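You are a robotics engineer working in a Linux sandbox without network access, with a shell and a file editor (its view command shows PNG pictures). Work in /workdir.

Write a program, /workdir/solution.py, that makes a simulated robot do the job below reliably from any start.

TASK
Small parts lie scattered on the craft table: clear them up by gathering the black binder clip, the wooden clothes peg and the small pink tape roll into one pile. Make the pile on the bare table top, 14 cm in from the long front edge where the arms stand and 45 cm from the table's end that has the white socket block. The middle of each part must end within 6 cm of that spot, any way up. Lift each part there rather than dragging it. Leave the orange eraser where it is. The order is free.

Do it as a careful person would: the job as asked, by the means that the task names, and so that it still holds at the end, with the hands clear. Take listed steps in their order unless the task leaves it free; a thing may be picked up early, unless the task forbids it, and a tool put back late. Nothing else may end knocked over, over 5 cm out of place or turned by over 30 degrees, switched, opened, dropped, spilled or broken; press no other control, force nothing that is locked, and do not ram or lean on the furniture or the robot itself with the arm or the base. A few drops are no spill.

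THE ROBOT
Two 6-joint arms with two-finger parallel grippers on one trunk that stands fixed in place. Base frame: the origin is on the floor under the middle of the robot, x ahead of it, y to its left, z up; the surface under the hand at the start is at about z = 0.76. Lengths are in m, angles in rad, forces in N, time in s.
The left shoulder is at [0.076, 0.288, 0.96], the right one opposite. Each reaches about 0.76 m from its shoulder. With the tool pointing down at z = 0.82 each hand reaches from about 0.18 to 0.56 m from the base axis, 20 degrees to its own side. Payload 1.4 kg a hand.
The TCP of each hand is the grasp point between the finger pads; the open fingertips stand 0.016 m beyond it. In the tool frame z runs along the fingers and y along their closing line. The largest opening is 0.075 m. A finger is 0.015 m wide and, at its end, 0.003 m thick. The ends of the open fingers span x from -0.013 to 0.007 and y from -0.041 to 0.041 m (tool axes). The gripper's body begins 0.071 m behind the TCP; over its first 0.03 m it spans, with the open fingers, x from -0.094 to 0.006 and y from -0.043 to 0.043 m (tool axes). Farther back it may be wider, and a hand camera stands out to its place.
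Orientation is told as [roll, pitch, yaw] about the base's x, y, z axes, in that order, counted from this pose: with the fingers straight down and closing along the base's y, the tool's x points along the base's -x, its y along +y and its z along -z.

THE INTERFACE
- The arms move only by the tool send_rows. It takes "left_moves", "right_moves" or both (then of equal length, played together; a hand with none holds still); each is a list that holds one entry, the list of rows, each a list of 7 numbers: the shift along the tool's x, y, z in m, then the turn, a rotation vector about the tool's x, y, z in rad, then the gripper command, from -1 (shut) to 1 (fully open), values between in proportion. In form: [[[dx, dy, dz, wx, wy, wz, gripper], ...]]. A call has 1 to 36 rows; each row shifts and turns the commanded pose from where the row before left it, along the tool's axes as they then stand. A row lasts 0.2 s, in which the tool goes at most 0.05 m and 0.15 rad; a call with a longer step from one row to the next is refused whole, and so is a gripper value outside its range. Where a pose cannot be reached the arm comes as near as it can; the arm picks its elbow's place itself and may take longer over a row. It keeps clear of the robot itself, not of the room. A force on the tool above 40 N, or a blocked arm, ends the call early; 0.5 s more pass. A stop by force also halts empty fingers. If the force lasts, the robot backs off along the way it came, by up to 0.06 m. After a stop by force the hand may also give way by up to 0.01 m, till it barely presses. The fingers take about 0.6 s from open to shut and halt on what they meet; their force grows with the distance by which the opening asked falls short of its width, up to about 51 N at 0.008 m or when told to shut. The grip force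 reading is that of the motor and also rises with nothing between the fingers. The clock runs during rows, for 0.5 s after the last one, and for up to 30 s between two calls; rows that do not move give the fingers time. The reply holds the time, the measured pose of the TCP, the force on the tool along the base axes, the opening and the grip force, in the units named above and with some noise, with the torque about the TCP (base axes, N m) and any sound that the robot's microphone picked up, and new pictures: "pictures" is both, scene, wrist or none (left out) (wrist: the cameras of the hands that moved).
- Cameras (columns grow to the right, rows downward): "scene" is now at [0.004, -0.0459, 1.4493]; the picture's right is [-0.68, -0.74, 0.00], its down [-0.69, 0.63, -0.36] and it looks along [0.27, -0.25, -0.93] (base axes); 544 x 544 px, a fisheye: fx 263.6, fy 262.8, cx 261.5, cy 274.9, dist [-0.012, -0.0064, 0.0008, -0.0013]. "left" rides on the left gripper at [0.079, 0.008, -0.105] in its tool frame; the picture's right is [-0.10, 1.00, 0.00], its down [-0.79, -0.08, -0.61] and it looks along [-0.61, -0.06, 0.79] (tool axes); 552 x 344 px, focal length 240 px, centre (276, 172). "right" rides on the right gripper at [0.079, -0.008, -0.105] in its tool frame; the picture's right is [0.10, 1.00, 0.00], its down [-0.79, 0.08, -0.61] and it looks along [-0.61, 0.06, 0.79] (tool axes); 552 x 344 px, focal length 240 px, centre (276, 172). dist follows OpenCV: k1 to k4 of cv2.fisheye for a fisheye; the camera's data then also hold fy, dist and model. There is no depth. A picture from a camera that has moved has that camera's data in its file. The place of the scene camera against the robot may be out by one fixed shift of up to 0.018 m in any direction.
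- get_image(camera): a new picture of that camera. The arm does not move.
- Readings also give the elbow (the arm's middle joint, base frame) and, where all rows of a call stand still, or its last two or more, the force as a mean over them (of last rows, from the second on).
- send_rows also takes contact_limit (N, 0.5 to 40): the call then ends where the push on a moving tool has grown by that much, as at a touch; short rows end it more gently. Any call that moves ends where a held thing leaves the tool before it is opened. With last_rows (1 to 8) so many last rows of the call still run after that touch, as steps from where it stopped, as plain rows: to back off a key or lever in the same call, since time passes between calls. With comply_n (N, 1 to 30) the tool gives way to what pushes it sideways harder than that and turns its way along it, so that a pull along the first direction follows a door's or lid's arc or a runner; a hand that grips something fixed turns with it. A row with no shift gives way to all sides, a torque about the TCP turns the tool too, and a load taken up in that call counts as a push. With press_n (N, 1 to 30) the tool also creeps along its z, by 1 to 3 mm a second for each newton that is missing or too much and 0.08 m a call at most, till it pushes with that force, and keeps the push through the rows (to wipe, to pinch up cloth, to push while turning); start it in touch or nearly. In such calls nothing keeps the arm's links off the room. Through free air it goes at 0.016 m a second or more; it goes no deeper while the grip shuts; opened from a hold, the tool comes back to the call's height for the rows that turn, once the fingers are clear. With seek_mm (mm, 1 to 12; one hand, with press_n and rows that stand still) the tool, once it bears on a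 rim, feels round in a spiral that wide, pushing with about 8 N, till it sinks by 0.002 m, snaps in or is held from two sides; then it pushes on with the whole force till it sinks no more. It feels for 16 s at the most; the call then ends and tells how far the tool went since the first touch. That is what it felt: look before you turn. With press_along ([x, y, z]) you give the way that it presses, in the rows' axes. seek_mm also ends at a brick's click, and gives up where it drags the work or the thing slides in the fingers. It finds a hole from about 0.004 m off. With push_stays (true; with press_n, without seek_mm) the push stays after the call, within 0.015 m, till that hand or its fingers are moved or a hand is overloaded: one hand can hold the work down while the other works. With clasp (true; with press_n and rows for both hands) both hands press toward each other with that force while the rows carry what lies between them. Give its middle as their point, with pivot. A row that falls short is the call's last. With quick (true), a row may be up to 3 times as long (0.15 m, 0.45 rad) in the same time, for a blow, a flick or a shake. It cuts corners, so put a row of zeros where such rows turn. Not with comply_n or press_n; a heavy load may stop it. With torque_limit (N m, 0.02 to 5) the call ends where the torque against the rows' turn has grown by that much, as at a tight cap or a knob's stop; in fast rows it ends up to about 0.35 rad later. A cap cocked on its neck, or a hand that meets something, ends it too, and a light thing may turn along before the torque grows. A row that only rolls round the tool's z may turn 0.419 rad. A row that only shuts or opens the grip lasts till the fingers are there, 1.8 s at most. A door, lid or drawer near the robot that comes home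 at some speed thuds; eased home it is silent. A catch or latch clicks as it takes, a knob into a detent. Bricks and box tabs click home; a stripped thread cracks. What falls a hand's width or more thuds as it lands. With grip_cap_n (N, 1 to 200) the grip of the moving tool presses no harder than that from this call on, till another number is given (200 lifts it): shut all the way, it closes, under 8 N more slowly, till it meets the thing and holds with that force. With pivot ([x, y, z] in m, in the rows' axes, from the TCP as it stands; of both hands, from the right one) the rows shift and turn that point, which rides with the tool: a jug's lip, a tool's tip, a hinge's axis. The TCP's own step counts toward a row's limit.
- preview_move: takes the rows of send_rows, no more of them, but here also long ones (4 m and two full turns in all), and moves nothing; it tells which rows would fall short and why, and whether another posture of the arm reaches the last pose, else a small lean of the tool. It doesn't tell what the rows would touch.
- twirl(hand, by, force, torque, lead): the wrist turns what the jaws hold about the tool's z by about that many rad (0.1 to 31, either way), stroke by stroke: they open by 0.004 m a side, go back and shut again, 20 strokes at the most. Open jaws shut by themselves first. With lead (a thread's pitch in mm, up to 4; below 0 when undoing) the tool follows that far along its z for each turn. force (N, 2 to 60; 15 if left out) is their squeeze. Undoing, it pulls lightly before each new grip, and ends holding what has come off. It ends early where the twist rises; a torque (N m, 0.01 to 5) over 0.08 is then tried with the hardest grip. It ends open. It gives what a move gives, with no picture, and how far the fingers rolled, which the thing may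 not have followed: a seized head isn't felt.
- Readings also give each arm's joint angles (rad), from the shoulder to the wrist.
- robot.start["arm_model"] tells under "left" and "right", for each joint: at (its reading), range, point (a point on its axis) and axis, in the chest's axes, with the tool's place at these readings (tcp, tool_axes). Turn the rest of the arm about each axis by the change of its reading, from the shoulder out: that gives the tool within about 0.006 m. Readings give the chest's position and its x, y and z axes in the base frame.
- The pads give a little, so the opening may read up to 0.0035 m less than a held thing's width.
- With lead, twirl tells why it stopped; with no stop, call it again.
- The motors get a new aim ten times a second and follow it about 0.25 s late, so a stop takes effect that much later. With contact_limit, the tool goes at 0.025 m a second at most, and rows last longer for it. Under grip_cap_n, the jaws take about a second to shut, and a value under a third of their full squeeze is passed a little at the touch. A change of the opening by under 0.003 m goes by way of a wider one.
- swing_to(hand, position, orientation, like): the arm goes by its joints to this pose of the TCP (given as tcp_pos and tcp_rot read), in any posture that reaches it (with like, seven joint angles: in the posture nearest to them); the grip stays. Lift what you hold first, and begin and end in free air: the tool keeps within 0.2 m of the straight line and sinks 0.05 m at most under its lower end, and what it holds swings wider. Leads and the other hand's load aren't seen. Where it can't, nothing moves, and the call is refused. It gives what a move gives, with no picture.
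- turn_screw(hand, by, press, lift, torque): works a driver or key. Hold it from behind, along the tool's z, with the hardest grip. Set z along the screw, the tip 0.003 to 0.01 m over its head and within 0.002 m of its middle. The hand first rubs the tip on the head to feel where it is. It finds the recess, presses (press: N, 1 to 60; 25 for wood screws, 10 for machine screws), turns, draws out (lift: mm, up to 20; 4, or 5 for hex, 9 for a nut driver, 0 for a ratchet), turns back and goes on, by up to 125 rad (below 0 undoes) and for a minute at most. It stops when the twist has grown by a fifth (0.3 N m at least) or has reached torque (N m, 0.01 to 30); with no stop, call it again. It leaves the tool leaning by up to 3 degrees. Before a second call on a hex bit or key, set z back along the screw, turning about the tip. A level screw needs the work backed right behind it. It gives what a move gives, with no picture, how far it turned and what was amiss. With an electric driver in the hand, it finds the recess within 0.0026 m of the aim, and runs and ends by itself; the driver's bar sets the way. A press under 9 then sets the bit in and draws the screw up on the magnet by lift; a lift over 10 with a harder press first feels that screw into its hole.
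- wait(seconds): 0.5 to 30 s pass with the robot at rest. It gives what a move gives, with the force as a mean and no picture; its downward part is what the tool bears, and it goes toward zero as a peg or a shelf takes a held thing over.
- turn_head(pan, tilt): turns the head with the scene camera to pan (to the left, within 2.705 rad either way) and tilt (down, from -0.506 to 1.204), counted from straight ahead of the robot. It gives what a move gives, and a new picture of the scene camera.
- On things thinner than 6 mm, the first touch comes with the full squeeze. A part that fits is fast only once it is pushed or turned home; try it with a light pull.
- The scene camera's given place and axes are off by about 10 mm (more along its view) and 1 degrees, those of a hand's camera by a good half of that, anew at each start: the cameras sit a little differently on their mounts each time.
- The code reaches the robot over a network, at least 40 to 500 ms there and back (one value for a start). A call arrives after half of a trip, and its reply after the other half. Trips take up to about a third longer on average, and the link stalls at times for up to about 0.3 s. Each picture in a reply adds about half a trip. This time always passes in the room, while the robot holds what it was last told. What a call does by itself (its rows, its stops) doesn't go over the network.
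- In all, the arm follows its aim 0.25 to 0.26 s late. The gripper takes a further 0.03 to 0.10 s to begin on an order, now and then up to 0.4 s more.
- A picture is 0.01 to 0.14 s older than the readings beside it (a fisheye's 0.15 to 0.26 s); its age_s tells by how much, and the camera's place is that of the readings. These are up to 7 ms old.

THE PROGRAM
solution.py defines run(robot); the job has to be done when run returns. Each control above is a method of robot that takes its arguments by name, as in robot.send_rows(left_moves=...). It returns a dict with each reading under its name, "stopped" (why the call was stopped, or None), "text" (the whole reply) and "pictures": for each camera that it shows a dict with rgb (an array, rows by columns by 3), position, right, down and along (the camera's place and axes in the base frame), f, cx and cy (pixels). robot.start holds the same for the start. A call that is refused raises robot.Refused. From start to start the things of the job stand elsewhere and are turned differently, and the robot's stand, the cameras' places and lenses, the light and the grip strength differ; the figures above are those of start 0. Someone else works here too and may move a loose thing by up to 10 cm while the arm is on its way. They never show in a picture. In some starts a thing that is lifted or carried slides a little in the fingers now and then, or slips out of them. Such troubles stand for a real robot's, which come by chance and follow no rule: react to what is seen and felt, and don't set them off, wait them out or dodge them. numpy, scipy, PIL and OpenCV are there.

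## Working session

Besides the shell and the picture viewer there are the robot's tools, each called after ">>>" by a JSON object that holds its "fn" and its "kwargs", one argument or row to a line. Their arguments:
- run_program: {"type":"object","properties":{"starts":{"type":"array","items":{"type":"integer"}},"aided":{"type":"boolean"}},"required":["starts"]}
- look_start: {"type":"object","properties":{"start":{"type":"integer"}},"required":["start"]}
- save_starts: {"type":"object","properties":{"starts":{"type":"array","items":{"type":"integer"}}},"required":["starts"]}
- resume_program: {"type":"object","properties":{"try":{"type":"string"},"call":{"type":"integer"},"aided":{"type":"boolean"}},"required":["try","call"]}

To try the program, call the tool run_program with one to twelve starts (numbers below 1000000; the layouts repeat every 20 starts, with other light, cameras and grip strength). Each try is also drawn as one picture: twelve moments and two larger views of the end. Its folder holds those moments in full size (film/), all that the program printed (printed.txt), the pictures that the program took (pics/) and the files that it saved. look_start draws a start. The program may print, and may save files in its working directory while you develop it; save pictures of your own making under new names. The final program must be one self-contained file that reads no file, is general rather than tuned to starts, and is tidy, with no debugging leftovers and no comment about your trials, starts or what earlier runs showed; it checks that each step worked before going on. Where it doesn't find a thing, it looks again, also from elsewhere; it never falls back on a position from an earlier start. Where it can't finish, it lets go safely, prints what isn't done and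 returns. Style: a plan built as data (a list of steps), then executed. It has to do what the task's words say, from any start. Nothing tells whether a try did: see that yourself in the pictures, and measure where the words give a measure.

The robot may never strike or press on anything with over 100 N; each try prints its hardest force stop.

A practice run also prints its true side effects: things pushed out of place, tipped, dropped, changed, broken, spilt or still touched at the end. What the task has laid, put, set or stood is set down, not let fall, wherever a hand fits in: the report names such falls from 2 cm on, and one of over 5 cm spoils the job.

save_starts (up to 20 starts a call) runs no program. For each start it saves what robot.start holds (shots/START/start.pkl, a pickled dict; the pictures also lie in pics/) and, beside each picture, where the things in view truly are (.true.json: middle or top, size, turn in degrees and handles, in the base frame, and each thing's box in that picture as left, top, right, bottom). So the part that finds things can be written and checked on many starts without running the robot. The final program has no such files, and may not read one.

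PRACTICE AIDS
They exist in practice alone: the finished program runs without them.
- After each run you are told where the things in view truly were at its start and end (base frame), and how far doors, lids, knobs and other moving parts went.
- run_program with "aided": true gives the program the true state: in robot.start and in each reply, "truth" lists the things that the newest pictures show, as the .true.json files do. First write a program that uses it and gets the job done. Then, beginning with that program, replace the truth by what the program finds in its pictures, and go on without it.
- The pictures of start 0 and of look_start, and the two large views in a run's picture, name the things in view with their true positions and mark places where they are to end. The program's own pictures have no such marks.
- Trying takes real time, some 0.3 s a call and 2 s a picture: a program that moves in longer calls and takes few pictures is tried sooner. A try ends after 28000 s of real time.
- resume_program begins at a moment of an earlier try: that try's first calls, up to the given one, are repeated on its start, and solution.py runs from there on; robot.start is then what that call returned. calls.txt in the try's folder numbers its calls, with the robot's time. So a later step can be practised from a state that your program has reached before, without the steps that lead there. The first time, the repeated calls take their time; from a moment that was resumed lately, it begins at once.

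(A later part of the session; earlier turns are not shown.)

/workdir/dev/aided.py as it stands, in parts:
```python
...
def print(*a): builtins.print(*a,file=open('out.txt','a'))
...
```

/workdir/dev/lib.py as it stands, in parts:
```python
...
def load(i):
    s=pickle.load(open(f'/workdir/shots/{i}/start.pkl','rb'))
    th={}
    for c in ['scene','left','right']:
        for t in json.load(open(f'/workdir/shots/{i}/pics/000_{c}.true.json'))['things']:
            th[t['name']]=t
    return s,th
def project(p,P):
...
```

>>> {"fn": "run_program", "kwargs": {
  "starts": [4,5,6,7,8,10,11,12,14,18,19,20],
  "aided": true
}}

```text
start 4: the program ran to its end; ended at 119 s after 60 calls; force stops 0; side effects: none; picture: runs/006_start4/film.png
truly, at the start (base frame, m): paper tape roll middle [0.553, -0.205, 0.767], turned 164.0 degrees; front table edge top [0.465, 0.35, 0.76], turned -90.0 degrees; binder clip middle [0.46, -0.28, 0.768], turned 23.0 degrees; clothes peg middle [0.456, 0.149, 0.764], turned -137.0 degrees; eraser middle [0.545, 0.09, 0.765], turned -90.0 degrees; sponge middle [0.66, -0.22, 0.776]; brush cap middle [0.65, 0.043, 0.768], turned 10.0 degrees; mixing saucer middle [0.675, -0.09, 0.768], turned -90.0 degrees; paint rag middle [0.665, -0.385, 0.762], its own corners [[0.595, -0.323, 0.76], [0.594, -0.33, 0.762], [0.598, -0.329, 0.764], [0.602, -0.325, 0.765]], 27% lying open
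truly, at the end (base frame, m): paper tape roll middle [0.505, -0.06, 0.767], turned 172.0 degrees; front table edge top [0.465, 0.35, 0.76], turned -90.0 degrees; binder clip middle [0.443, -0.065, 0.768], turned 90.0 degrees; clothes peg middle [0.48, -0.026, 0.764], turned -180.0 degrees
truly, parts that move: small spray bottle trigger turns from 0 (shut) to 20 (open) degrees: -0 at the start, -0 to -0 on the way, -0 at the end; heat tool switch slides from 0 (shut) to 12 (open) mm: 0 at the start, 0 to 0 on the way, 0 at the end

start 5: the program ran to its end; ended at 121 s after 52 calls; force stops 0; side effects: none; picture: runs/006_start5/film.png
truly, at the start (base frame, m): paper tape roll middle [0.545, -0.154, 0.767], turned -41.0 degrees; front table edge top [0.465, 0.4, 0.76], turned -90.0 degrees; binder clip middle [0.441, -0.251, 0.768], turned -86.0 degrees; clothes peg middle [0.4, 0.197, 0.764], turned -14.0 degrees; eraser middle [0.545, 0.14, 0.765], turned -90.0 degrees; sponge middle [0.66, -0.17, 0.776]; paint rag middle [0.665, -0.335, 0.762], its own corners [[0.595, -0.273, 0.76], [0.594, -0.28, 0.762], [0.598, -0.279, 0.764], [0.602, -0.275, 0.765]], 27% lying open; brush cap middle [0.65, 0.093, 0.768], turned 10.0 degrees; mixing saucer middle [0.675, -0.04, 0.768], turned -90.0 degrees; small spray bottle trigger middle [0.791, -0.38, 0.94], turned to -0.0 degrees (shut 0.0, open 20.0)
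truly, at the end (base frame, m): paper tape roll middle [0.504, -0.011, 0.767], turned -25.0 degrees; front table edge top [0.465, 0.4, 0.76], turned -90.0 degrees; binder clip middle [0.448, -0.013, 0.768], turned -90.0 degrees; clothes peg middle [0.48, 0.027, 0.764], turned -1.0 degrees; eraser middle [0.545, 0.14, 0.765], turned -90.0 degrees
truly, parts that move: small spray bottle trigger turns from 0 (shut) to 20 (open) degrees: -0 at the start, -0 to -0 on the way, -0 at the end; heat tool switch slides from 0 (shut) to 12 (open) mm: 0 at the start, 0 to 0 on the way, 0 at the end

start 6: the program ran to its end; ended at 110 s after 50 calls; force stops 0; side effects: none; picture: runs/006_start6/film.png
truly, at the start (base frame, m): paper tape roll middle [0.435, -0.119, 0.767], turned -19.0 degrees; front table edge top [0.465, 0.45, 0.76], turned -90.0 degrees; binder clip middle [0.383, -0.238, 0.768], turned -122.0 degrees; clothes peg middle [0.356, 0.128, 0.764], turned 37.0 degrees; eraser middle [0.545, 0.19, 0.765], turned -90.0 degrees; sponge middle [0.66, -0.12, 0.776]; paint rag middle [0.665, -0.285, 0.762], its own corners [[0.595, -0.223, 0.76], [0.594, -0.23, 0.762], [0.598, -0.229, 0.764], [0.602, -0.225, 0.765]], 27% lying open; brush cap middle [0.65, 0.143, 0.768], turned 10.0 degrees; mixing saucer middle [0.675, 0.01, 0.768], turned -90.0 degrees
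truly, at the end (base frame, m): paper tape roll middle [0.499, 0.036, 0.767], turned -3.0 degrees; front table edge top [0.465, 0.45, 0.76], turned -90.0 degrees; binder clip middle [0.449, 0.037, 0.768], turned -94.0 degrees; clothes peg middle [0.475, 0.074, 0.764], turned 3.0 degrees; eraser middle [0.545, 0.19, 0.765], turned -90.0 degrees
truly, parts that move: small spray bottle trigger turns from 0 (shut) to 20 (open) degrees: -0 at the start, -0 to -0 on the way, -0 at the end; heat tool switch slides from 0 (shut) to 12 (open) mm: 0 at the start, 0 to 0 on the way, 0 at the end

start 7: the program ran to its end; ended at 102 s after 50 calls; force stops 0; side effects: none; picture: runs/006_start7/film.png
truly, at the start (base frame, m): paper tape roll middle [0.563, -0.111, 0.767], turned -8.0 degrees; front table edge top [0.515, 0.45, 0.76], turned -90.0 degrees; binder clip middle [0.472, -0.181, 0.768], turned -122.0 degrees; clothes peg middle [0.499, 0.211, 0.764], turned -17.0 degrees; eraser middle [0.595, 0.19, 0.765], turned -90.0 degrees; brush cap middle [0.7, 0.143, 0.768], turned 10.0 degrees
truly, at the end (base frame, m): paper tape roll middle [0.554, 0.044, 0.767], turned 2.0 degrees; front table edge top [0.515, 0.45, 0.76], turned -90.0 degrees; binder clip middle [0.499, 0.05, 0.768], turned -88.0 degrees; clothes peg middle [0.525, 0.077, 0.764], turned 3.0 degrees
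truly, parts that move: small spray bottle trigger turns from 0 (shut) to 20 (open) degrees: -0 at the start, -0 to -0 on the way, -0 at the end; heat tool switch slides from 0 (shut) to 12 (open) mm: 0 at the start, 0 to 0 on the way, 0 at the end

start 8: the program ran to its end; ended at 116 s after 50 calls; force stops 0; side effects: none; picture: runs/006_start8/film.png
truly, at the start (base frame, m): paper tape roll middle [0.465, -0.1, 0.767], turned -102.0 degrees; front table edge top [0.465, 0.4, 0.76], turned -90.0 degrees; binder clip middle [0.393, -0.287, 0.768], turned 97.0 degrees; clothes peg middle [0.374, 0.144, 0.764], turned 167.0 degrees; eraser middle [0.545, 0.14, 0.765], turned -90.0 degrees; sponge middle [0.66, -0.17, 0.776]; paint rag middle [0.665, -0.335, 0.762], its own corners [[0.595, -0.273, 0.76], [0.594, -0.28, 0.762], [0.598, -0.279, 0.764], [0.602, -0.275, 0.765]], 27% lying open
truly, at the end (base frame, m): paper tape roll middle [0.508, -0.007, 0.767], turned -96.0 degrees; front table edge top [0.465, 0.4, 0.76], turned -90.0 degrees; binder clip middle [0.455, -0.007, 0.768], turned 87.0 degrees; clothes peg middle [0.477, 0.026, 0.764], turned -179.0 degrees; eraser middle [0.545, 0.14, 0.765], turned -90.0 degrees
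truly, parts that move: small spray bottle trigger turns from 0 (shut) to 20 (open) degrees: -0 at the start, -0 to -0 on the way, -0 at the end; heat tool switch slides from 0 (shut) to 12 (open) mm: 0 at the start, 0 to 0 on the way, 0 at the end

start 10: the program ran to its end; ended at 106 s after 50 calls; force stops 0; side effects: none; picture: runs/006_start10/film.png
truly, at the start (base frame, m): paper tape roll middle [0.517, -0.164, 0.767], turned 104.0 degrees; front table edge top [0.465, 0.4, 0.76], turned -90.0 degrees; binder clip middle [0.387, -0.241, 0.768], turned -15.0 degrees; clothes peg middle [0.493, 0.165, 0.764], turned -90.0 degrees; eraser middle [0.545, 0.14, 0.765], turned -90.0 degrees; sponge middle [0.66, -0.17, 0.776]; brush cap middle [0.65, 0.093, 0.768], turned 10.0 degrees; paint rag middle [0.665, -0.335, 0.762], its own corners [[0.595, -0.273, 0.76], [0.594, -0.28, 0.762], [0.598, -0.279, 0.764], [0.602, -0.275, 0.765]], 27% lying open; mixing saucer middle [0.675, -0.04, 0.768], turned -90.0 degrees
truly, at the end (base frame, m): paper tape roll middle [0.507, -0.01, 0.767], turned 120.0 degrees; front table edge top [0.465, 0.4, 0.76], turned -90.0 degrees; binder clip middle [0.452, -0.021, 0.768], turned -92.0 degrees; clothes peg middle [0.48, 0.042, 0.764], turned 1.0 degrees; eraser middle [0.545, 0.14, 0.765], turned -90.0 degrees
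truly, parts that move: small spray bottle trigger turns from 0 (shut) to 20 (open) degrees: -0 at the start, -0 to -0 on the way, -0 at the end; heat tool switch slides from 0 (shut) to 12 (open) mm: 0 at the start, 0 to 0 on the way, 0 at the end

start 11: the program ran to its end; ended at 115 s after 50 calls; force stops 0; side effects: none; picture: runs/006_start11/film.png
truly, at the start (base frame, m): paper tape roll middle [0.523, -0.055, 0.767], turned 36.0 degrees; front table edge top [0.415, 0.4, 0.76], turned -90.0 degrees; binder clip middle [0.426, -0.19, 0.768], turned 30.0 degrees; clothes peg middle [0.408, 0.271, 0.764], turned -109.0 degrees; eraser middle [0.495, 0.14, 0.765], turned -90.0 degrees; sponge middle [0.61, -0.17, 0.776]; paint rag middle [0.615, -0.335, 0.762], its own corners [[0.545, -0.273, 0.76], [0.544, -0.28, 0.762], [0.548, -0.279, 0.764], [0.552, -0.275, 0.765]], 27% lying open; mixing saucer middle [0.625, -0.04, 0.768], turned -90.0 degrees; brush cap middle [0.6, 0.093, 0.768], turned 10.0 degrees; small spray bottle trigger middle [0.741, -0.38, 0.94], turned to -0.0 degrees (shut 0.0, open 20.0); water brush middle [0.662, 0.322, 0.769], turned -89.0 degrees; small spray bottle middle [0.77, -0.39, 0.872], turned -20.0 degrees
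truly, at the end (base frame, m): paper tape roll middle [0.453, -0.014, 0.767], turned 41.0 degrees; front table edge top [0.415, 0.4, 0.76], turned -90.0 degrees; binder clip middle [0.396, -0.021, 0.768], turned 87.0 degrees; clothes peg middle [0.421, 0.016, 0.764], turned -179.0 degrees; paint rag middle [0.615, -0.335, 0.762], its own corners [[0.545, -0.273, 0.76], [0.544, -0.28, 0.762], [0.548, -0.279, 0.764], [0.552, -0.275, 0.765]], 27% lying open; eraser middle [0.495, 0.14, 0.765], turned -90.0 degrees
truly, parts that move: small spray bottle trigger turns from 0 (shut) to 20 (open) degrees: -0 at the start, -0 to -0 on the way, -0 at the end; heat tool switch slides from 0 (shut) to 12 (open) mm: 0 at the start, 0 to 0 on the way, 0 at the end

start 12: the program ran to its end; ended at 96 s after 50 calls; force stops 0; side effects: none; picture: runs/006_start12/film.png
truly, at the start (base frame, m): paper tape roll middle [0.511, -0.093, 0.767], turned 115.0 degrees; front table edge top [0.465, 0.4, 0.76], turned -90.0 degrees; binder clip middle [0.381, -0.127, 0.768], turned 119.0 degrees; clothes peg middle [0.481, 0.122, 0.764], turned -78.0 degrees; eraser middle [0.545, 0.14, 0.765], turned -90.0 degrees; brush cap middle [0.65, 0.093, 0.768], turned 10.0 degrees; sponge middle [0.66, -0.17, 0.776]; mixing saucer middle [0.675, -0.04, 0.768], turned -90.0 degrees
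truly, at the end (base frame, m): paper tape roll middle [0.506, -0.009, 0.767], turned 124.0 degrees; front table edge top [0.465, 0.4, 0.76], turned -90.0 degrees; binder clip middle [0.449, -0.016, 0.768], turned 90.0 degrees; clothes peg middle [0.481, 0.033, 0.764], turned -2.0 degrees; eraser middle [0.545, 0.14, 0.765], turned -90.0 degrees
truly, parts that move: small spray bottle trigger turns from 0 (shut) to 20 (open) degrees: -0 at the start, -0 to -0 on the way, -0 at the end; heat tool switch slides from 0 (shut) to 12 (open) mm: 0 at the start, 0 to 0 on the way, 0 at the end

start 14: the program ran to its end; ended at 89 s after 50 calls; force stops 0; side effects: none; picture: runs/006_start14/film.png
truly, at the start (base frame, m): paper tape roll middle [0.522, -0.084, 0.767], turned -136.0 degrees; front table edge top [0.415, 0.35, 0.76], turned -90.0 degrees; binder clip middle [0.339, -0.207, 0.768], turned -96.0 degrees; clothes peg middle [0.435, 0.209, 0.764], turned -61.0 degrees; eraser middle [0.495, 0.09, 0.765], turned -90.0 degrees; brush cap middle [0.6, 0.043, 0.768], turned 10.0 degrees; sponge middle [0.61, -0.22, 0.776]; mixing saucer middle [0.625, -0.09, 0.768], turned -90.0 degrees; paint rag middle [0.615, -0.385, 0.762], its own corners [[0.545, -0.323, 0.76], [0.544, -0.33, 0.762], [0.548, -0.329, 0.764], [0.552, -0.325, 0.765]], 27% lying open; water brush middle [0.662, 0.272, 0.769], turned -89.0 degrees
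truly, at the end (base frame, m): paper tape roll middle [0.456, -0.056, 0.767], turned -131.0 degrees; front table edge top [0.415, 0.35, 0.76], turned -90.0 degrees; binder clip middle [0.399, -0.059, 0.768], turned -89.0 degrees; clothes peg middle [0.425, -0.022, 0.764], turned 1.0 degrees; paint rag middle [0.615, -0.385, 0.762], its own corners [[0.545, -0.323, 0.76], [0.544, -0.33, 0.762], [0.548, -0.329, 0.764], [0.552, -0.325, 0.765]], 27% lying open
truly, parts that move: small spray bottle trigger turns from 0 (shut) to 20 (open) degrees: -0 at the start, -0 to -0 on the way, -0 at the end; heat tool switch slides from 0 (shut) to 12 (open) mm: 0 at the start, 0 to 0 on the way, 0 at the end

start 18: the program ran to its end; ended at 92 s after 50 calls; force stops 0; side effects: none; picture: runs/006_start18/film.png
truly, at the start (base frame, m): paper tape roll middle [0.528, -0.095, 0.767], turned -168.0 degrees; front table edge top [0.415, 0.35, 0.76], turned -90.0 degrees; binder clip middle [0.357, -0.198, 0.768], turned -68.0 degrees; clothes peg middle [0.471, 0.192, 0.764], turned -48.0 degrees; eraser middle [0.495, 0.09, 0.765], turned -90.0 degrees; sponge middle [0.61, -0.22, 0.776]; brush cap middle [0.6, 0.043, 0.768], turned 10.0 degrees; paint rag middle [0.615, -0.385, 0.762], its own corners [[0.545, -0.323, 0.76], [0.544, -0.33, 0.762], [0.548, -0.329, 0.764], [0.552, -0.325, 0.765]], 27% lying open; mixing saucer middle [0.625, -0.09, 0.768], turned -90.0 degrees; water brush middle [0.662, 0.272, 0.769], turned -89.0 degrees; scrap paper middle [0.741, 0.108, 0.763], its own corners [[0.64, 0.187, 0.763], [0.627, 0.048, 0.763], [0.843, 0.029, 0.763], [0.855, 0.168, 0.763]], 100% lying open
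truly, at the end (base frame, m): paper tape roll middle [0.455, -0.062, 0.767], turned -160.0 degrees; front table edge top [0.415, 0.35, 0.76], turned -90.0 degrees; binder clip middle [0.404, -0.064, 0.768], turned -90.0 degrees; clothes peg middle [0.43, -0.015, 0.764], turned 1.0 degrees; paint rag middle [0.615, -0.385, 0.762], its own corners [[0.545, -0.323, 0.76], [0.544, -0.33, 0.762], [0.548, -0.329, 0.764], [0.552, -0.325, 0.765]], 27% lying open; sponge middle [0.61, -0.22, 0.776]
truly, parts that move: small spray bottle trigger turns from 0 (shut) to 20 (open) degrees: -0 at the start, -0 to -0 on the way, -0 at the end; heat tool switch slides from 0 (shut) to 12 (open) mm: 0 at the start, 0 to 0 on the way, 0 at the end

start 19: the program ran to its end; ended at 97 s after 50 calls; force stops 0; side effects: none; picture: runs/006_start19/film.png
truly, at the start (base frame, m): paper tape roll middle [0.507, -0.122, 0.767], turned -29.0 degrees; front table edge top [0.415, 0.4, 0.76], turned -90.0 degrees; binder clip middle [0.409, -0.298, 0.768], turned 170.0 degrees; clothes peg middle [0.286, 0.091, 0.764], turned 87.0 degrees; sponge middle [0.61, -0.17, 0.776]; eraser middle [0.495, 0.14, 0.765], turned -90.0 degrees; paint rag middle [0.615, -0.335, 0.762], its own corners [[0.545, -0.273, 0.76], [0.544, -0.28, 0.762], [0.548, -0.279, 0.764], [0.552, -0.275, 0.765]], 27% lying open; mixing saucer middle [0.625, -0.04, 0.768], turned -90.0 degrees; brush cap middle [0.6, 0.093, 0.768], turned 10.0 degrees
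truly, at the end (base frame, m): paper tape roll middle [0.456, -0.007, 0.767], turned -13.0 degrees; front table edge top [0.415, 0.4, 0.76], turned -90.0 degrees; binder clip middle [0.399, -0.018, 0.768], turned 90.0 degrees; clothes peg middle [0.428, 0.032, 0.764], turned -178.0 degrees; eraser middle [0.495, 0.14, 0.765], turned -90.0 degrees; paint rag middle [0.615, -0.335, 0.762], its own corners [[0.545, -0.273, 0.76], [0.544, -0.28, 0.762], [0.548, -0.279, 0.764], [0.552, -0.275, 0.765]], 27% lying open
truly, parts that move: small spray bottle trigger turns from 0 (shut) to 20 (open) degrees: -0 at the start, -0 to -0 on the way, -0 at the end

start 20: the program ran to its end; ended at 106 s after 53 calls; force stops 0; side effects: none; picture: runs/006_start20/film.png
truly, at the start (base frame, m): paper tape roll middle [0.439, -0.155, 0.767], turned -101.0 degrees; front table edge top [0.415, 0.35, 0.76], turned -90.0 degrees; binder clip middle [0.333, -0.282, 0.768], turned -146.0 degrees; clothes peg middle [0.304, 0.168, 0.764], turned 46.0 degrees; eraser middle [0.495, 0.09, 0.765], turned -90.0 degrees; sponge middle [0.61, -0.22, 0.776]; brush cap middle [0.6, 0.043, 0.768], turned 10.0 degrees; paint rag middle [0.615, -0.385, 0.762], its own corners [[0.545, -0.323, 0.76], [0.544, -0.33, 0.762], [0.548, -0.329, 0.764], [0.552, -0.325, 0.765]], 27% lying open; mixing saucer middle [0.625, -0.09, 0.768], turned -90.0 degrees; water brush middle [0.662, 0.272, 0.769], turned -89.0 degrees; scrap paper middle [0.741, 0.108, 0.763], its own corners [[0.64, 0.187, 0.763], [0.627, 0.048, 0.763], [0.843, 0.029, 0.763], [0.855, 0.168, 0.763]], 100% lying open
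truly, at the end (base frame, m): paper tape roll middle [0.454, -0.059, 0.767], turned -90.0 degrees; front table edge top [0.415, 0.35, 0.76], turned -90.0 degrees; binder clip middle [0.401, -0.06, 0.768], turned -89.0 degrees; clothes peg middle [0.427, -0.022, 0.764], turned -2.0 degrees; paint rag middle [0.615, -0.385, 0.762], its own corners [[0.545, -0.323, 0.76], [0.544, -0.33, 0.762], [0.548, -0.329, 0.764], [0.552, -0.325, 0.765]], 27% lying open; sponge middle [0.61, -0.22, 0.776]
truly, parts that move: small spray bottle trigger turns from 0 (shut) to 20 (open) degrees: -0 at the start, -0 to -0 on the way, -0 at the end; heat tool switch slides from 0 (shut) to 12 (open) mm: 0 at the start, 0 to 0 on the way, 0 at the end
```

```bash
cd /workdir; for s in runs/006*; do echo == $s; grep -h -B1 'MOVED\|LOST\|RESYNC\|NOVIEW\|NO PLAN' $s/out.txt | sed "s/{'name.*'yaw'/yaw/; s/rerr.*F//" | cut -c1-200;  grep -h 'PLAN' $s/out.txt | sed 's/.*\] \[//' | tr '\n' ' '; echo; grep -h 'touch' $s/out.txt | awk '{print}' | sed 's/.*tip \[\([^]]*\)\].*F \(.*\) w.*/\1 \2/' | awk '{printf "%s F%s  ", $3,$6}'; echo; done
cat > dev/data.py <<'E'
import pickle,glob,numpy as np
def runs(pat='00[56]_*'):
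    for d in sorted(glob.glob('/workdir/runs/'+pat)):
        try: L=pickle.load(open(d+'/log.pkl','rb'))
        except FileNotFoundError: continue
        yield d.split('/')[-1],L
def frames(pat='00[56]_*'):
    for name,L in runs(pat):
        TH={}
        for i,(side,tag,p,R,o) in enumerate(L):
            for t in o.get('truth',[]): TH[t['name']]=t
            for c,pic in o.get('pictures',{}).items():
                yield dict(run=name,i=i,cam=c,tag=tag,pic=pic,o=o,th=dict(TH))
E
python3 -c "
import sys; sys.path.insert(0,'dev')
from data import *; import cv2
F=[f for f in frames() if f['tag']=='hover clothes peg']
ims=[cv2.putText(f['pic']['rgb'][:230,90:460].copy(),f['run'],(2,12),0,.45,(255,255,0)) for f in F][:20]
while len(ims)%5: ims.append(ims[0]*0)
cv2.imwrite('pics/a.png',np.vstack([np.hstack(ims[i:i+5]) for i in range(0,len(ims),5)])[...,::-1])
"
```

```text
== runs/006_start10
16.5658 12.5    16.5658] 75.      0.      7.6766] -90.       5.     -17.3088] 
0.7624 F3.7]  0.7603 F7.4]  0.7623 F4.6]  
== runs/006_start11
27.8956 12.5    27.8956] -60.       0.      14.4311] 71.      0.     -4.7473] 
0.7672 F6.1]  0.761 F5.7]  0.7571 F5.4]  
== runs/006_start12
right rise binder clip t 64.2 tip [ 0.4683 -0.0131  0.8037] err [  4.    0.2 -17.1]  [-2.0, -1.8, 2.0] w 0.0434 0.0 None []
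RESYNC
24.6542 12.5    24.6542] 29.      0.     28.3505] -78.       5.     -22.9188] 
0.7609 F3.8]  0.7597 F5.5]  0.7598 F3.3]  
== runs/006_start14
25.0481 10.     25.0481] -6.      0.     19.7775] -61.       0.     -13.6331] 
0.76 F2.4]  0.7597 F7.1]  0.7587 F4.3]  
== runs/006_start18
23.6506 10.     23.6506] 22.      0.     18.7846] -48.       0.     -14.7195] 
0.7621 F3.9]  0.7587 F6.9]  0.7594 F4.0]  
== runs/006_start19
21.724  2.5   21.724] 80.      0.      2.9059] -93.       0.     -42.7483] 
0.7604 F2.3]  0.7585 F5.0]  0.7594 F6.9]  
== runs/006_start20
left low clothes peg t 77.8 tip [0.307  0.1665 0.79  ] err [ 2.9 -1.4  5. ]  [0.9, 0.5, 2.1] w 0.04 0.1 None []
MOVED
--
left hover clothes peg t 79.5 tip [0.3532 0.1921 0.8318] err [-0.8  0.1  1.8]  [-3.8, 0.8, 0.3] w 0.04 0.0 None []
MOVED
20.928  0.    20.928] -56.       0.       6.7337]  46.       0.     -28.4407]  37.       0.     -20.1941]  37.       0.     -19.6039] 
0.7589 F3.8]  0.7582 F8.5]  0.7584 F6.5]  
== runs/006_start4
right hover paper tape roll t 29.4 tip [ 0.5561 -0.2032  0.8328] err [2.2 1.6 2.8]  [7.8, 2.1, 0.8] w 0.0749 0.0 None []
MOVED
--
right hover paper tape roll t 30.7 tip [ 0.5307 -0.1639  0.825 ] err [ 0.2 -0.1 -4.9]  [12.9, 3.5, -0.1] w 0.0749 0.0 None []
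MOVED
--
right lift binder clip t 62.1 tip [ 0.458  -0.2947  0.7913] err [-4.4 -0.9 -7. ]  [-0.6, -0.4, -1.2] w 0.014 0.1 stopped in row 4 (right hand): the held thing left the tool; the commanded pose is now 
RESYNC
--
   yaw: 23.0, 'tilt': 0, 'foot_top_z': [0.759, 0.776]}
LOST
right lost t 66.6 tip [ 0.4885 -0.0534  0.8152] err [  3.1   1.  -64.9]  [-3.3, -1.4, -0.1] w 0.0749 0.2 None []
RESYNC
10.9295  7.5    10.9295] 16.1609  7.5    16.1609] 17.3414  7.5    17.3414] -67.       0.       0.7717] -67.       0.       3.8905]  43.      12.5    -20.8472] 
0.7615 F4.1]  0.7583 F4.4]  0.7607 F1.6]  0.7609 F6.5]  
== runs/006_start5
left low clothes peg t 90.9 tip [0.4043 0.1973 0.7897] err [3.6 0.5 4.6]  [3.1, -0.6, 0.8] w 0.0398 0.0 None []
MOVED
16.7393 12.5    16.7393] 4.     0.     7.4556] -14.       5.     -16.8645] -20.       5.     -25.9531] 
0.7623 F5.2]  0.7589 F4.1]  0.7608 F6.5]  
== runs/006_start6
25.7586 17.5    25.7586] -32.      10.      12.8177]  37.       0.     -30.1829] 
0.7646 F7.4]  0.7609 F8.9]  0.7594 F6.5]  
== runs/006_start7
20.5897 27.5    20.5897] -32.     20.     17.738] -17.      10.     -11.4579] 
0.7563 F2.4]  0.7581 F4.5]  0.7589 F4.0]  
== runs/006_start8
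right carry binder clip t 71.4 tip [ 0.4574 -0.0201  0.7934] err [-6.  -6.3 -6.6]  [1.2, 0.0, 0.0] w 0.0315 15.2 None []
RESYNC
--
right down binder clip t 73.7 tip [ 0.4715 -0.0106  0.771 ] err [ 6.9  2.5 22. ]  [-4.0, -2.0, 1.8] w 0.0315 14.8 None []
RESYNC
--
right rise binder clip t 77.9 tip [ 0.4581 -0.0187  0.7562] err [-12.5  -7.5 -74.7]  [2.9, 0.2, -4.7] w 0.0437 0.0 None []
RESYNC
26.2587 12.5    26.2587] 7.     0.     2.4209] -13.       5.     -26.4482] 
0.757 F3.7]  0.7595 F4.9]  0.7597 F6.5]  
```

View /workdir/pics/a.png

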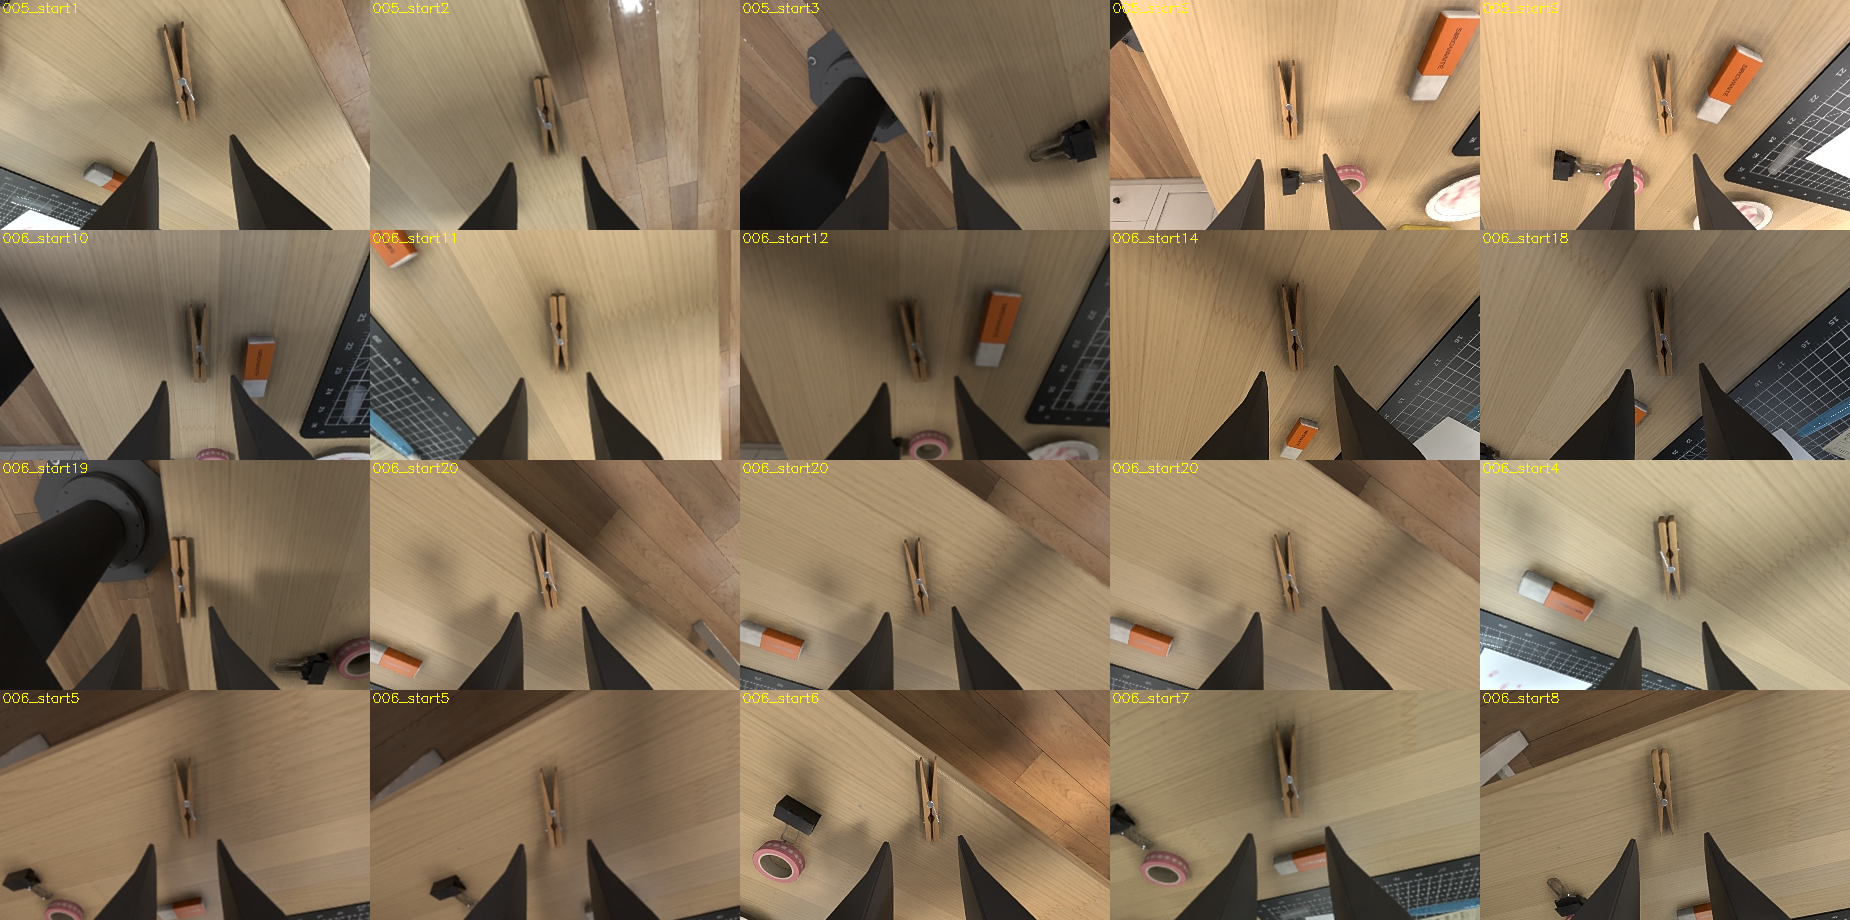

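```bash
cd /workdir; python3 -c "
import sys; sys.path.insert(0,'dev')
from data import *
for n,L in runs():
    for side,tag,p,R,o in L:
        for l in o['text'].split('\n'):
            if 'reach' in l or 'stopped' in l: print(n,tag,np.round(p,3),o[side+'_joint angles'],l[:330])
print(set(l.split(':')[0] for n,L in runs() for x in L for l in x[4]['text'].split('\n')))
"; grep -A3 'shut binder' runs/006_start4/out.txt | cut -c1-420 | head -4
python3 -c "
import sys; sys.path.insert(0,'dev')
from data import *; import cv2
F=[f for f in frames() if f['tag'] in('hover binder clip','low binder clip','touch binder clip','shut binder clip','carry binder clip') and f['run'] in('005_start1','006_start7','006_start10','006_start12')]
ims=[cv2.putText(f['pic']['rgb'][:230,90:460].copy(),f['run']+f['tag'],(2,12),0,.45,(255,255,0)) for f in F][:20]
while len(ims)%5: ims.append(ims[0]*0)
cv2.imwrite('pics/a.png',np.vstack([np.hstack(ims[i:i+5]) for i in range(0,len(ims),5)])[...,::-1])
"
```

```text
005_start3 carry binder clip [ 0.46  -0.008  0.816] [0.578, 1.339, 0.0, 0.298, 1.48, 1.574, 0.595] right hand out of reach, approached as far as the arm can: row 8 (row 8: joint 4 at its end (1 is at the shoulder); short by 0.004 m and 0.017 rad)
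006_start12 rise binder clip [ 0.462 -0.014  0.837] [0.569, 1.356, 0.0, 0.276, 1.478, 1.574, 0.564] right hand out of reach, approached as far as the arm can: row 4 (row 4: joint 4 at its end (1 is at the shoulder); short by 0.012 m and 0.0 rad)
006_start4 lift binder clip [ 0.462 -0.292  0.814] [-0.077, 0.719, 0.0, 1.548, 0.892, 1.581, 1.094] stopped in row 4 (right hand): the held thing left the tool; the commanded pose is now the measured one
006_start4 lost [ 0.483 -0.055  0.896] [0.483, 1.333, 0.0, 0.278, 1.503, 1.573, 0.487] right hand out of reach, approached as far as the arm can: row 1 (row 1: joint 4 at its end (1 is at the shoulder); short by 0.009 m and 0.0 rad)
006_start8 carry binder clip [ 0.462 -0.014  0.816] [0.565, 1.389, 0.0, 0.26, 1.522, 1.567, 0.562] right hand out of reach, approached as far as the arm can: row 12 (row 12: joint 4 at its end (1 is at the shoulder); short by 0.003 m and 0.0 rad)
006_start8 down binder clip [ 0.462 -0.013  0.765] [0.567, 1.417, 0.0, 0.284, 1.415, 1.567, 0.565] right hand out of reach, approached as far as the arm can: row 6 (row 6: the arm can't take that pose from this posture; short by 0.008 m and 0.0 rad)
006_start8 rise binder clip [ 0.469 -0.011  0.847] [0.567, 1.456, 0.0, 0.276, 1.456, 1.569, 0.565] right hand out of reach, approached as far as the arm can: row 1 (row 1: the arm can't take that pose from this posture; short by 0.008 m and 0.0 rad)
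{"right joints allow a turn about the tool's z of", 'right_ft_torque', 'right hand out of reach, approached as far as the arm can', 'left_grip_width', 'left_ft_torque', 'right_finger_force', 'right_tcp_pos', 'chest position', 'stopped in row 4 (right hand)', 'left_tcp_rot', 'left_finger_force', 'chest axes', 'right_wrist_force', 'left_joint angles', 'left_mean force', 'right_grip_width', 'right_tcp_rot', 'right_elbow', 'left_elbow', "left joints allow a turn about the tool's z of", 'right_mean force', 'head pan, tilt', 'taken', 'time', 'right_joint angles', 'left_wrist_force', 'left_tcp_pos'}
right shut binder clip t 59.6 tip [ 0.4616 -0.2953  0.7592] err [-1.  -1.5  0.9] rerr [-0.5  0.2 -0.1] F [-2.7, -0.1, -0.1] w 0.0318 16.6 None []
  shift [-0.0027 -0.0009  0.    ] {'name': 'binder clip', 'centre': [0.457, -0.281, 0.769], 'size': [0.032, 0.053, 0.017], 'yaw': 24.0, 'tilt': 1, 'foot_top_z': [0.759, 0.778]}
right lift binder clip t 62.1 tip [ 0.458  -0.2947  0.7913] err [-4.4 -0.9 -7. ] rerr [-0.5  1.1  0. ] F [-0.6, -0.4, -1.2] w 0.014 0.1 stopped in row 4 (right hand): the held thing left the tool; the commanded pose is now the measured one ['stopped in row 4 (right hand): the held thing left the tool; the commanded pose is now the measured one']
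RESYNC
```

View /workdir/pics/a.png

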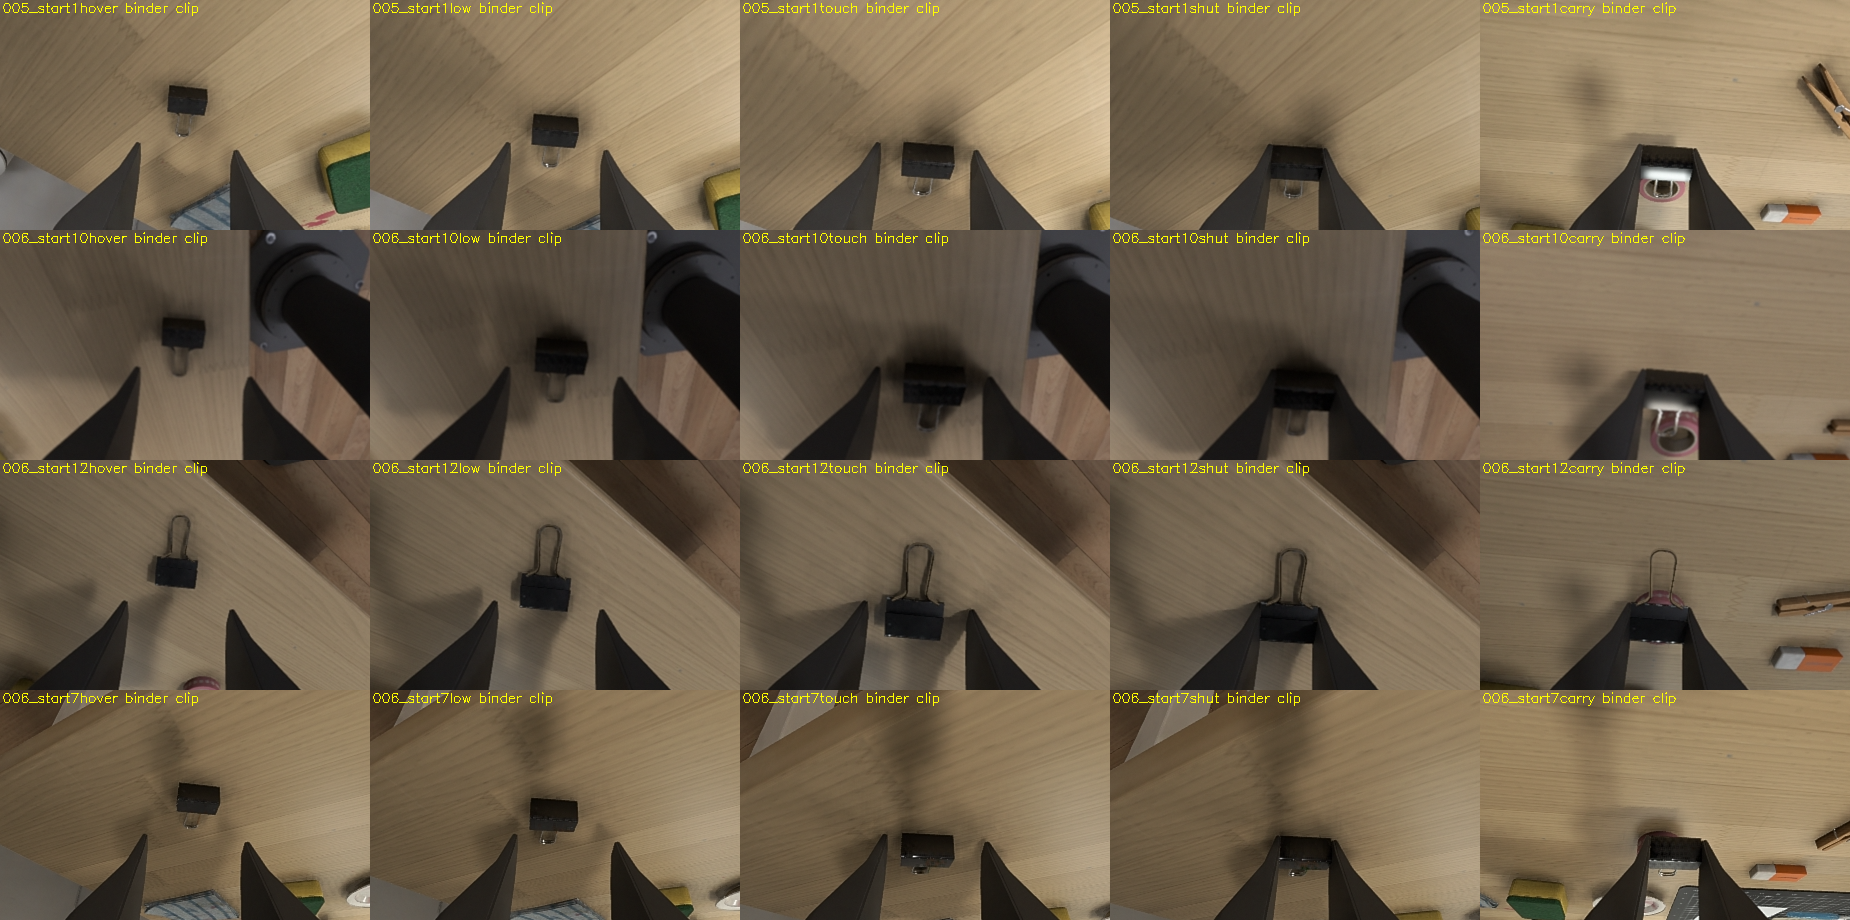

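```bash
cd /workdir; cat > dev/cal.py <<'E'
import sys; sys.path.insert(0,'/workdir/dev')
from data import *; from lib import project; import cv2
from scipy.spatial.transform import Rotation as Rot
from scipy.optimize import least_squares
np.set_printoptions(precision=1,suppress=True,linewidth=200)
DOWN=np.diag([-1.,1.,-1.])
def rot(v): return Rot.from_rotvec(v).as_matrix()
def tool(f):
    o=f['o'];s=f['cam']
    return np.array(o[s+'_tcp_pos']),Rot.from_euler('xyz',o[s+'_tcp_rot']).as_matrix()@DOWN
def camR(p): return np.array([p['right'],p['down'],p['along']]).T
def blob(f,name):
    p=f['pic'];im=cv2.GaussianBlur(p['rgb'].astype(np.float32),(0,0),0.8)+4
    t=f['th'][name];P=np.array(t['centre']);uv=project(p,P)
    if name=='eraser': P=P+[0,0.011,0]
    if not(np.isfinite(uv).all() and 10<uv[0]<540 and 10<uv[1]<330): return
    L=np.log(im);a=L[...,0]-L[...,1];b=L[...,2]-L[...,1]
    wood=(im[...,0]>im[...,2]*1.15)&(im[...,1]>40)
    a-=np.median(a[wood]);b-=np.median(b[wood])
    m=((a>0.13)&(b>0.17)) if name!='eraser' else ((a>0.33)&(b<-0.1))
    m=cv2.morphologyEx(m.astype(np.uint8),cv2.MORPH_CLOSE,np.ones((3,3)))
    cs,_=cv2.findContours(m,cv2.RETR_EXTERNAL,cv2.CHAIN_APPROX_NONE)
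    d=(P-p['position'])@p['along'];best=None
    if name=='eraser':
        M=P+np.array([[x,y,z] for x in(-.011,.011) for y in(-.02,.02) for z in(-.006,.006)])
    else:
        M=P+np.array([[.022*np.cos(x),.022*np.sin(x),z] for x in np.arange(0,6.28,.2) for z in(-.0075,.0075)])
    A=cv2.contourArea(cv2.convexHull(np.nan_to_num(project(p,M)).astype(np.float32)))
    for c in cs:
        h=cv2.convexHull(c);mm=cv2.moments(h)
        if mm['m00']<0.7*A or mm['m00']>1.35*A: continue
        c0=np.array([mm['m10'],mm['m01']])/mm['m00']
        if np.linalg.norm(c0-uv)<50 and h[:,0,0].min()>1 and h[:,0,0].max()<550 and h[:,0,1].min()>1: return c0+0.5,M,mm['m00']
def cen(uv):
    mm=cv2.moments(cv2.convexHull(uv.astype(np.float32)));return np.array([mm['m10'],mm['m01']])/mm['m00'],mm['m00']
if __name__=='__main__':
  FF=list(frames())
  for run in sorted({f['run'] for f in FF}):
    for cam in('right','left'):
        obs=[]
        for f in FF:
            if f['run']!=run or f['cam']!=cam or f['tag'].split()[0] in('shut','lift','carry','down'): continue
            for n in('paper tape roll','eraser'):
                if n not in [t['name'] for t in f['o']['truth']]: continue
                b=blob(f,n)
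                if b: obs.append((f,b))
        def res(x):
            r=[]
            for f,(c0,M,A) in obs:
                p,R=tool(f);pic=f['pic']
                Rc=R@rot(x[:3])@R.T@camR(pic);pc=p+R@(rot(x[:3])@(R.T@(pic['position']-p))+x[3:6])
                d=(M-pc)@Rc;c,a=cen(d[:,:2]/d[:,2:]*240*(1+x[6])+[276,172])
                r+=list(c-c0)
            return np.r_[r,x[3:6]/0.02,x[6]/0.05]
        s=least_squares(res,np.zeros(7),loss='soft_l1',diff_step=None,x_scale=0.01,jac=lambda x:np.array([(res(x+d)-res(x-d))/2e-3 for d in np.eye(7)*1e-3]).T)
        print(run,cam,len(obs),'rms0 %.1f'%np.sqrt(np.mean(res(np.zeros(7))**2)),'rot',np.degrees(s.x[:3]),'t',s.x[3:6]*1000,'f%% %.1f'%(s.x[6]*100),'med %.1f rms %.1f'%(np.median(np.abs(s.fun)),np.sqrt(np.mean(s.fun**2))))
E
python3 dev/cal.py
```

```text
005_start1 right 5 rms0 6.9 rot [ 0.6  1.1 -0.2] t [ 14.4  -5.8 -10.7] f% 1.3 med 0.5 rms 0.9
005_start1 left 6 rms0 5.5 rot [0.8 0.5 2.4] t [-10.3   0.6  13.8] f% -1.5 med 0.3 rms 0.6
005_start2 right 12 rms0 14.5 rot [ 1.9 -0.8  4.9] t [10.9 -7.7  0.9] f% 0.4 med 1.0 rms 2.9
005_start2 left 4 rms0 11.4 rot [1.1 4.4 2.3] t [-5.3 20.  15.4] f% -4.6 med 0.7 rms 0.8
005_start3 right 9 rms0 5.0 rot [ 1.9 -0.8 -2. ] t [ 11.   -4.6 -17.4] f% 9.4 med 0.9 rms 1.0
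005_start3 left 5 rms0 16.4 rot [ 2.7  7.8 -4.7] t [-2.3 16.3 12. ] f% -0.4 med 0.8 rms 5.2
005_start9 right 7 rms0 7.6 rot [-2.1 -1.5 -0.3] t [-9.2  3.1  4.7] f% 0.6 med 0.6 rms 1.9
005_start9 left 4 rms0 5.0 rot [ 2.1  0.3 -3.7] t [8.8 3.5 2.5] f% -0.6 med 0.2 rms 0.2
006_start10 right 8 rms0 5.6 rot [-3.1  0.2  1.1] t [-11.3  -7.2  14.8] f% -8.4 med 0.8 rms 1.5
006_start10 left 6 rms0 4.8 rot [0.8 1.1 0.2] t [ 8.3  3.2 -3. ] f% 0.6 med 0.7 rms 2.4
006_start11 right 9 rms0 22.9 rot [-0.4  3.2  3.2] t [ 24.9 -29.7 -23.1] f% 0.4 med 1.2 rms 4.2
006_start11 left 2 rms0 6.1 rot [ 3.  -2.  -0.6] t [ 1.6 -6.3 -2. ] f% -0.2 med 0.0 rms 0.1
006_start12 right 11 rms0 6.2 rot [-0.9 -1.7  0.3] t [-2.4  4.7  6.6] f% -0.1 med 1.2 rms 5.3
006_start12 left 10 rms0 9.8 rot [-0.9 -0.6  2.9] t [ 8.1 11.2  3.1] f% 5.0 med 1.0 rms 2.2
006_start14 right 9 rms0 8.1 rot [-1.2 -1.1 -5.2] t [-2.7  3.4  0.5] f% 2.5 med 0.6 rms 1.2
006_start14 left 5 rms0 8.8 rot [ 7.5 -1.8  2.8] t [ 6.2  9.8 -2.4] f% 32.0 med 0.6 rms 2.9
006_start18 right 10 rms0 7.4 rot [2.5 0.2 0.4] t [ 6.6 -5.5 -5.1] f% -0.4 med 0.5 rms 1.6
006_start18 left 7 rms0 4.1 rot [0.8 0.1 0.5] t [-2.5  8.5 -3.7] f% 1.9 med 0.5 rms 1.1
006_start19 right 12 rms0 5.5 rot [ 0.4 -1.5  0.8] t [ 2.7 -4.8 -1.4] f% 3.4 med 0.4 rms 1.0
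006_start19 left 8 rms0 11.5 rot [ 1.1  2.3 -1.8] t [-1.  15.9  2.3] f% 4.1 med 0.5 rms 1.0
006_start20 right 8 rms0 7.4 rot [ 0.8  0.4 -1.4] t [11.5 -6.9 -8.4] f% -4.8 med 0.6 rms 0.8
006_start20 left 4 rms0 5.3 rot [0.3 0.8 2.3] t [ 1.  11.8 -0.3] f% -1.1 med 0.2 rms 0.3
006_start4 right 11 rms0 2.7 rot [-1.2  1.7  0.1] t [  5.2  -3.9 -12.6] f% -0.6 med 0.4 rms 1.2
006_start4 left 2 rms0 7.7 rot [-4.9  5.  10.7] t [ 1.  -1.9 -0.4] f% -0.1 med 0.0 rms 0.0
006_start5 right 10 rms0 4.4 rot [ 1.7 -0.2 -0.8] t [ 3.8 -1.1 -8.3] f% -3.7 med 0.3 rms 0.9
006_start5 left 3 rms0 3.6 rot [ 5.5  1.9 -0.3] t [ 4.5 11.4  0.9] f% -0.7 med 0.0 rms 0.2
006_start6 right 15 rms0 14.2 rot [-0.5  0.7  4.2] t [  9.5 -12.2  -8.3] f% 5.9 med 1.4 rms 4.2
006_start6 left 10 rms0 8.3 rot [ 3.5 -2.8 -1.9] t [ 9.4 -0.1 -2.8] f% 3.5 med 0.6 rms 2.6
006_start7 right 8 rms0 6.9 rot [-3.8  0.1 -2.1] t [-10.5  -2.7   1.8] f% -5.2 med 0.8 rms 1.8
006_start7 left 7 rms0 9.6 rot [ 0.6 -1.8 -3.9] t [-10.6  -0.6  11.1] f% -2.3 med 0.5 rms 1.2
006_start8 right 9 rms0 15.6 rot [-0.4 -3.4  2.6] t [  8.3  13.  -18.8] f% -0.9 med 1.1 rms 11.8
006_start8 left 5 rms0 3.8 rot [-1.2 -2.  -0.5] t [ 1.4 -4.5  1.1] f% 1.8 med 0.4 rms 0.6
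```

```bash
cd /workdir; cat > dev/tips.py <<'E'
from cal import *
import pickle
def comp(pics):
    B=[]
    for p in pics:
        g=cv2.GaussianBlur(p['rgb'][...,0].astype(np.float32),(0,0),0.7)
        B.append(g/np.percentile(g[:140],70))
    return np.max(B,0)
if __name__=='__main__':
    FF=list(frames());out=[]
    for run in sorted({f['run'] for f in FF}):
        for cam in('right','left'):
            P=[f['pic'] for f in FF if f['run']==run and f['cam']==cam and f['o'][cam+'_grip_width']>0.073 and f['tag'] in('start','park','survey')]
            out.append(cv2.resize(np.clip(comp(P)*200,0,255).astype(np.uint8),None,fx=.5,fy=.5,interpolation=cv2.INTER_AREA))
    cv2.imwrite('/workdir/pics/a.png',np.vstack([np.hstack(out[i:i+6]) for i in range(0,30,6)]))
E
cd dev; python3 tips.py
```

```text
(no output)
```

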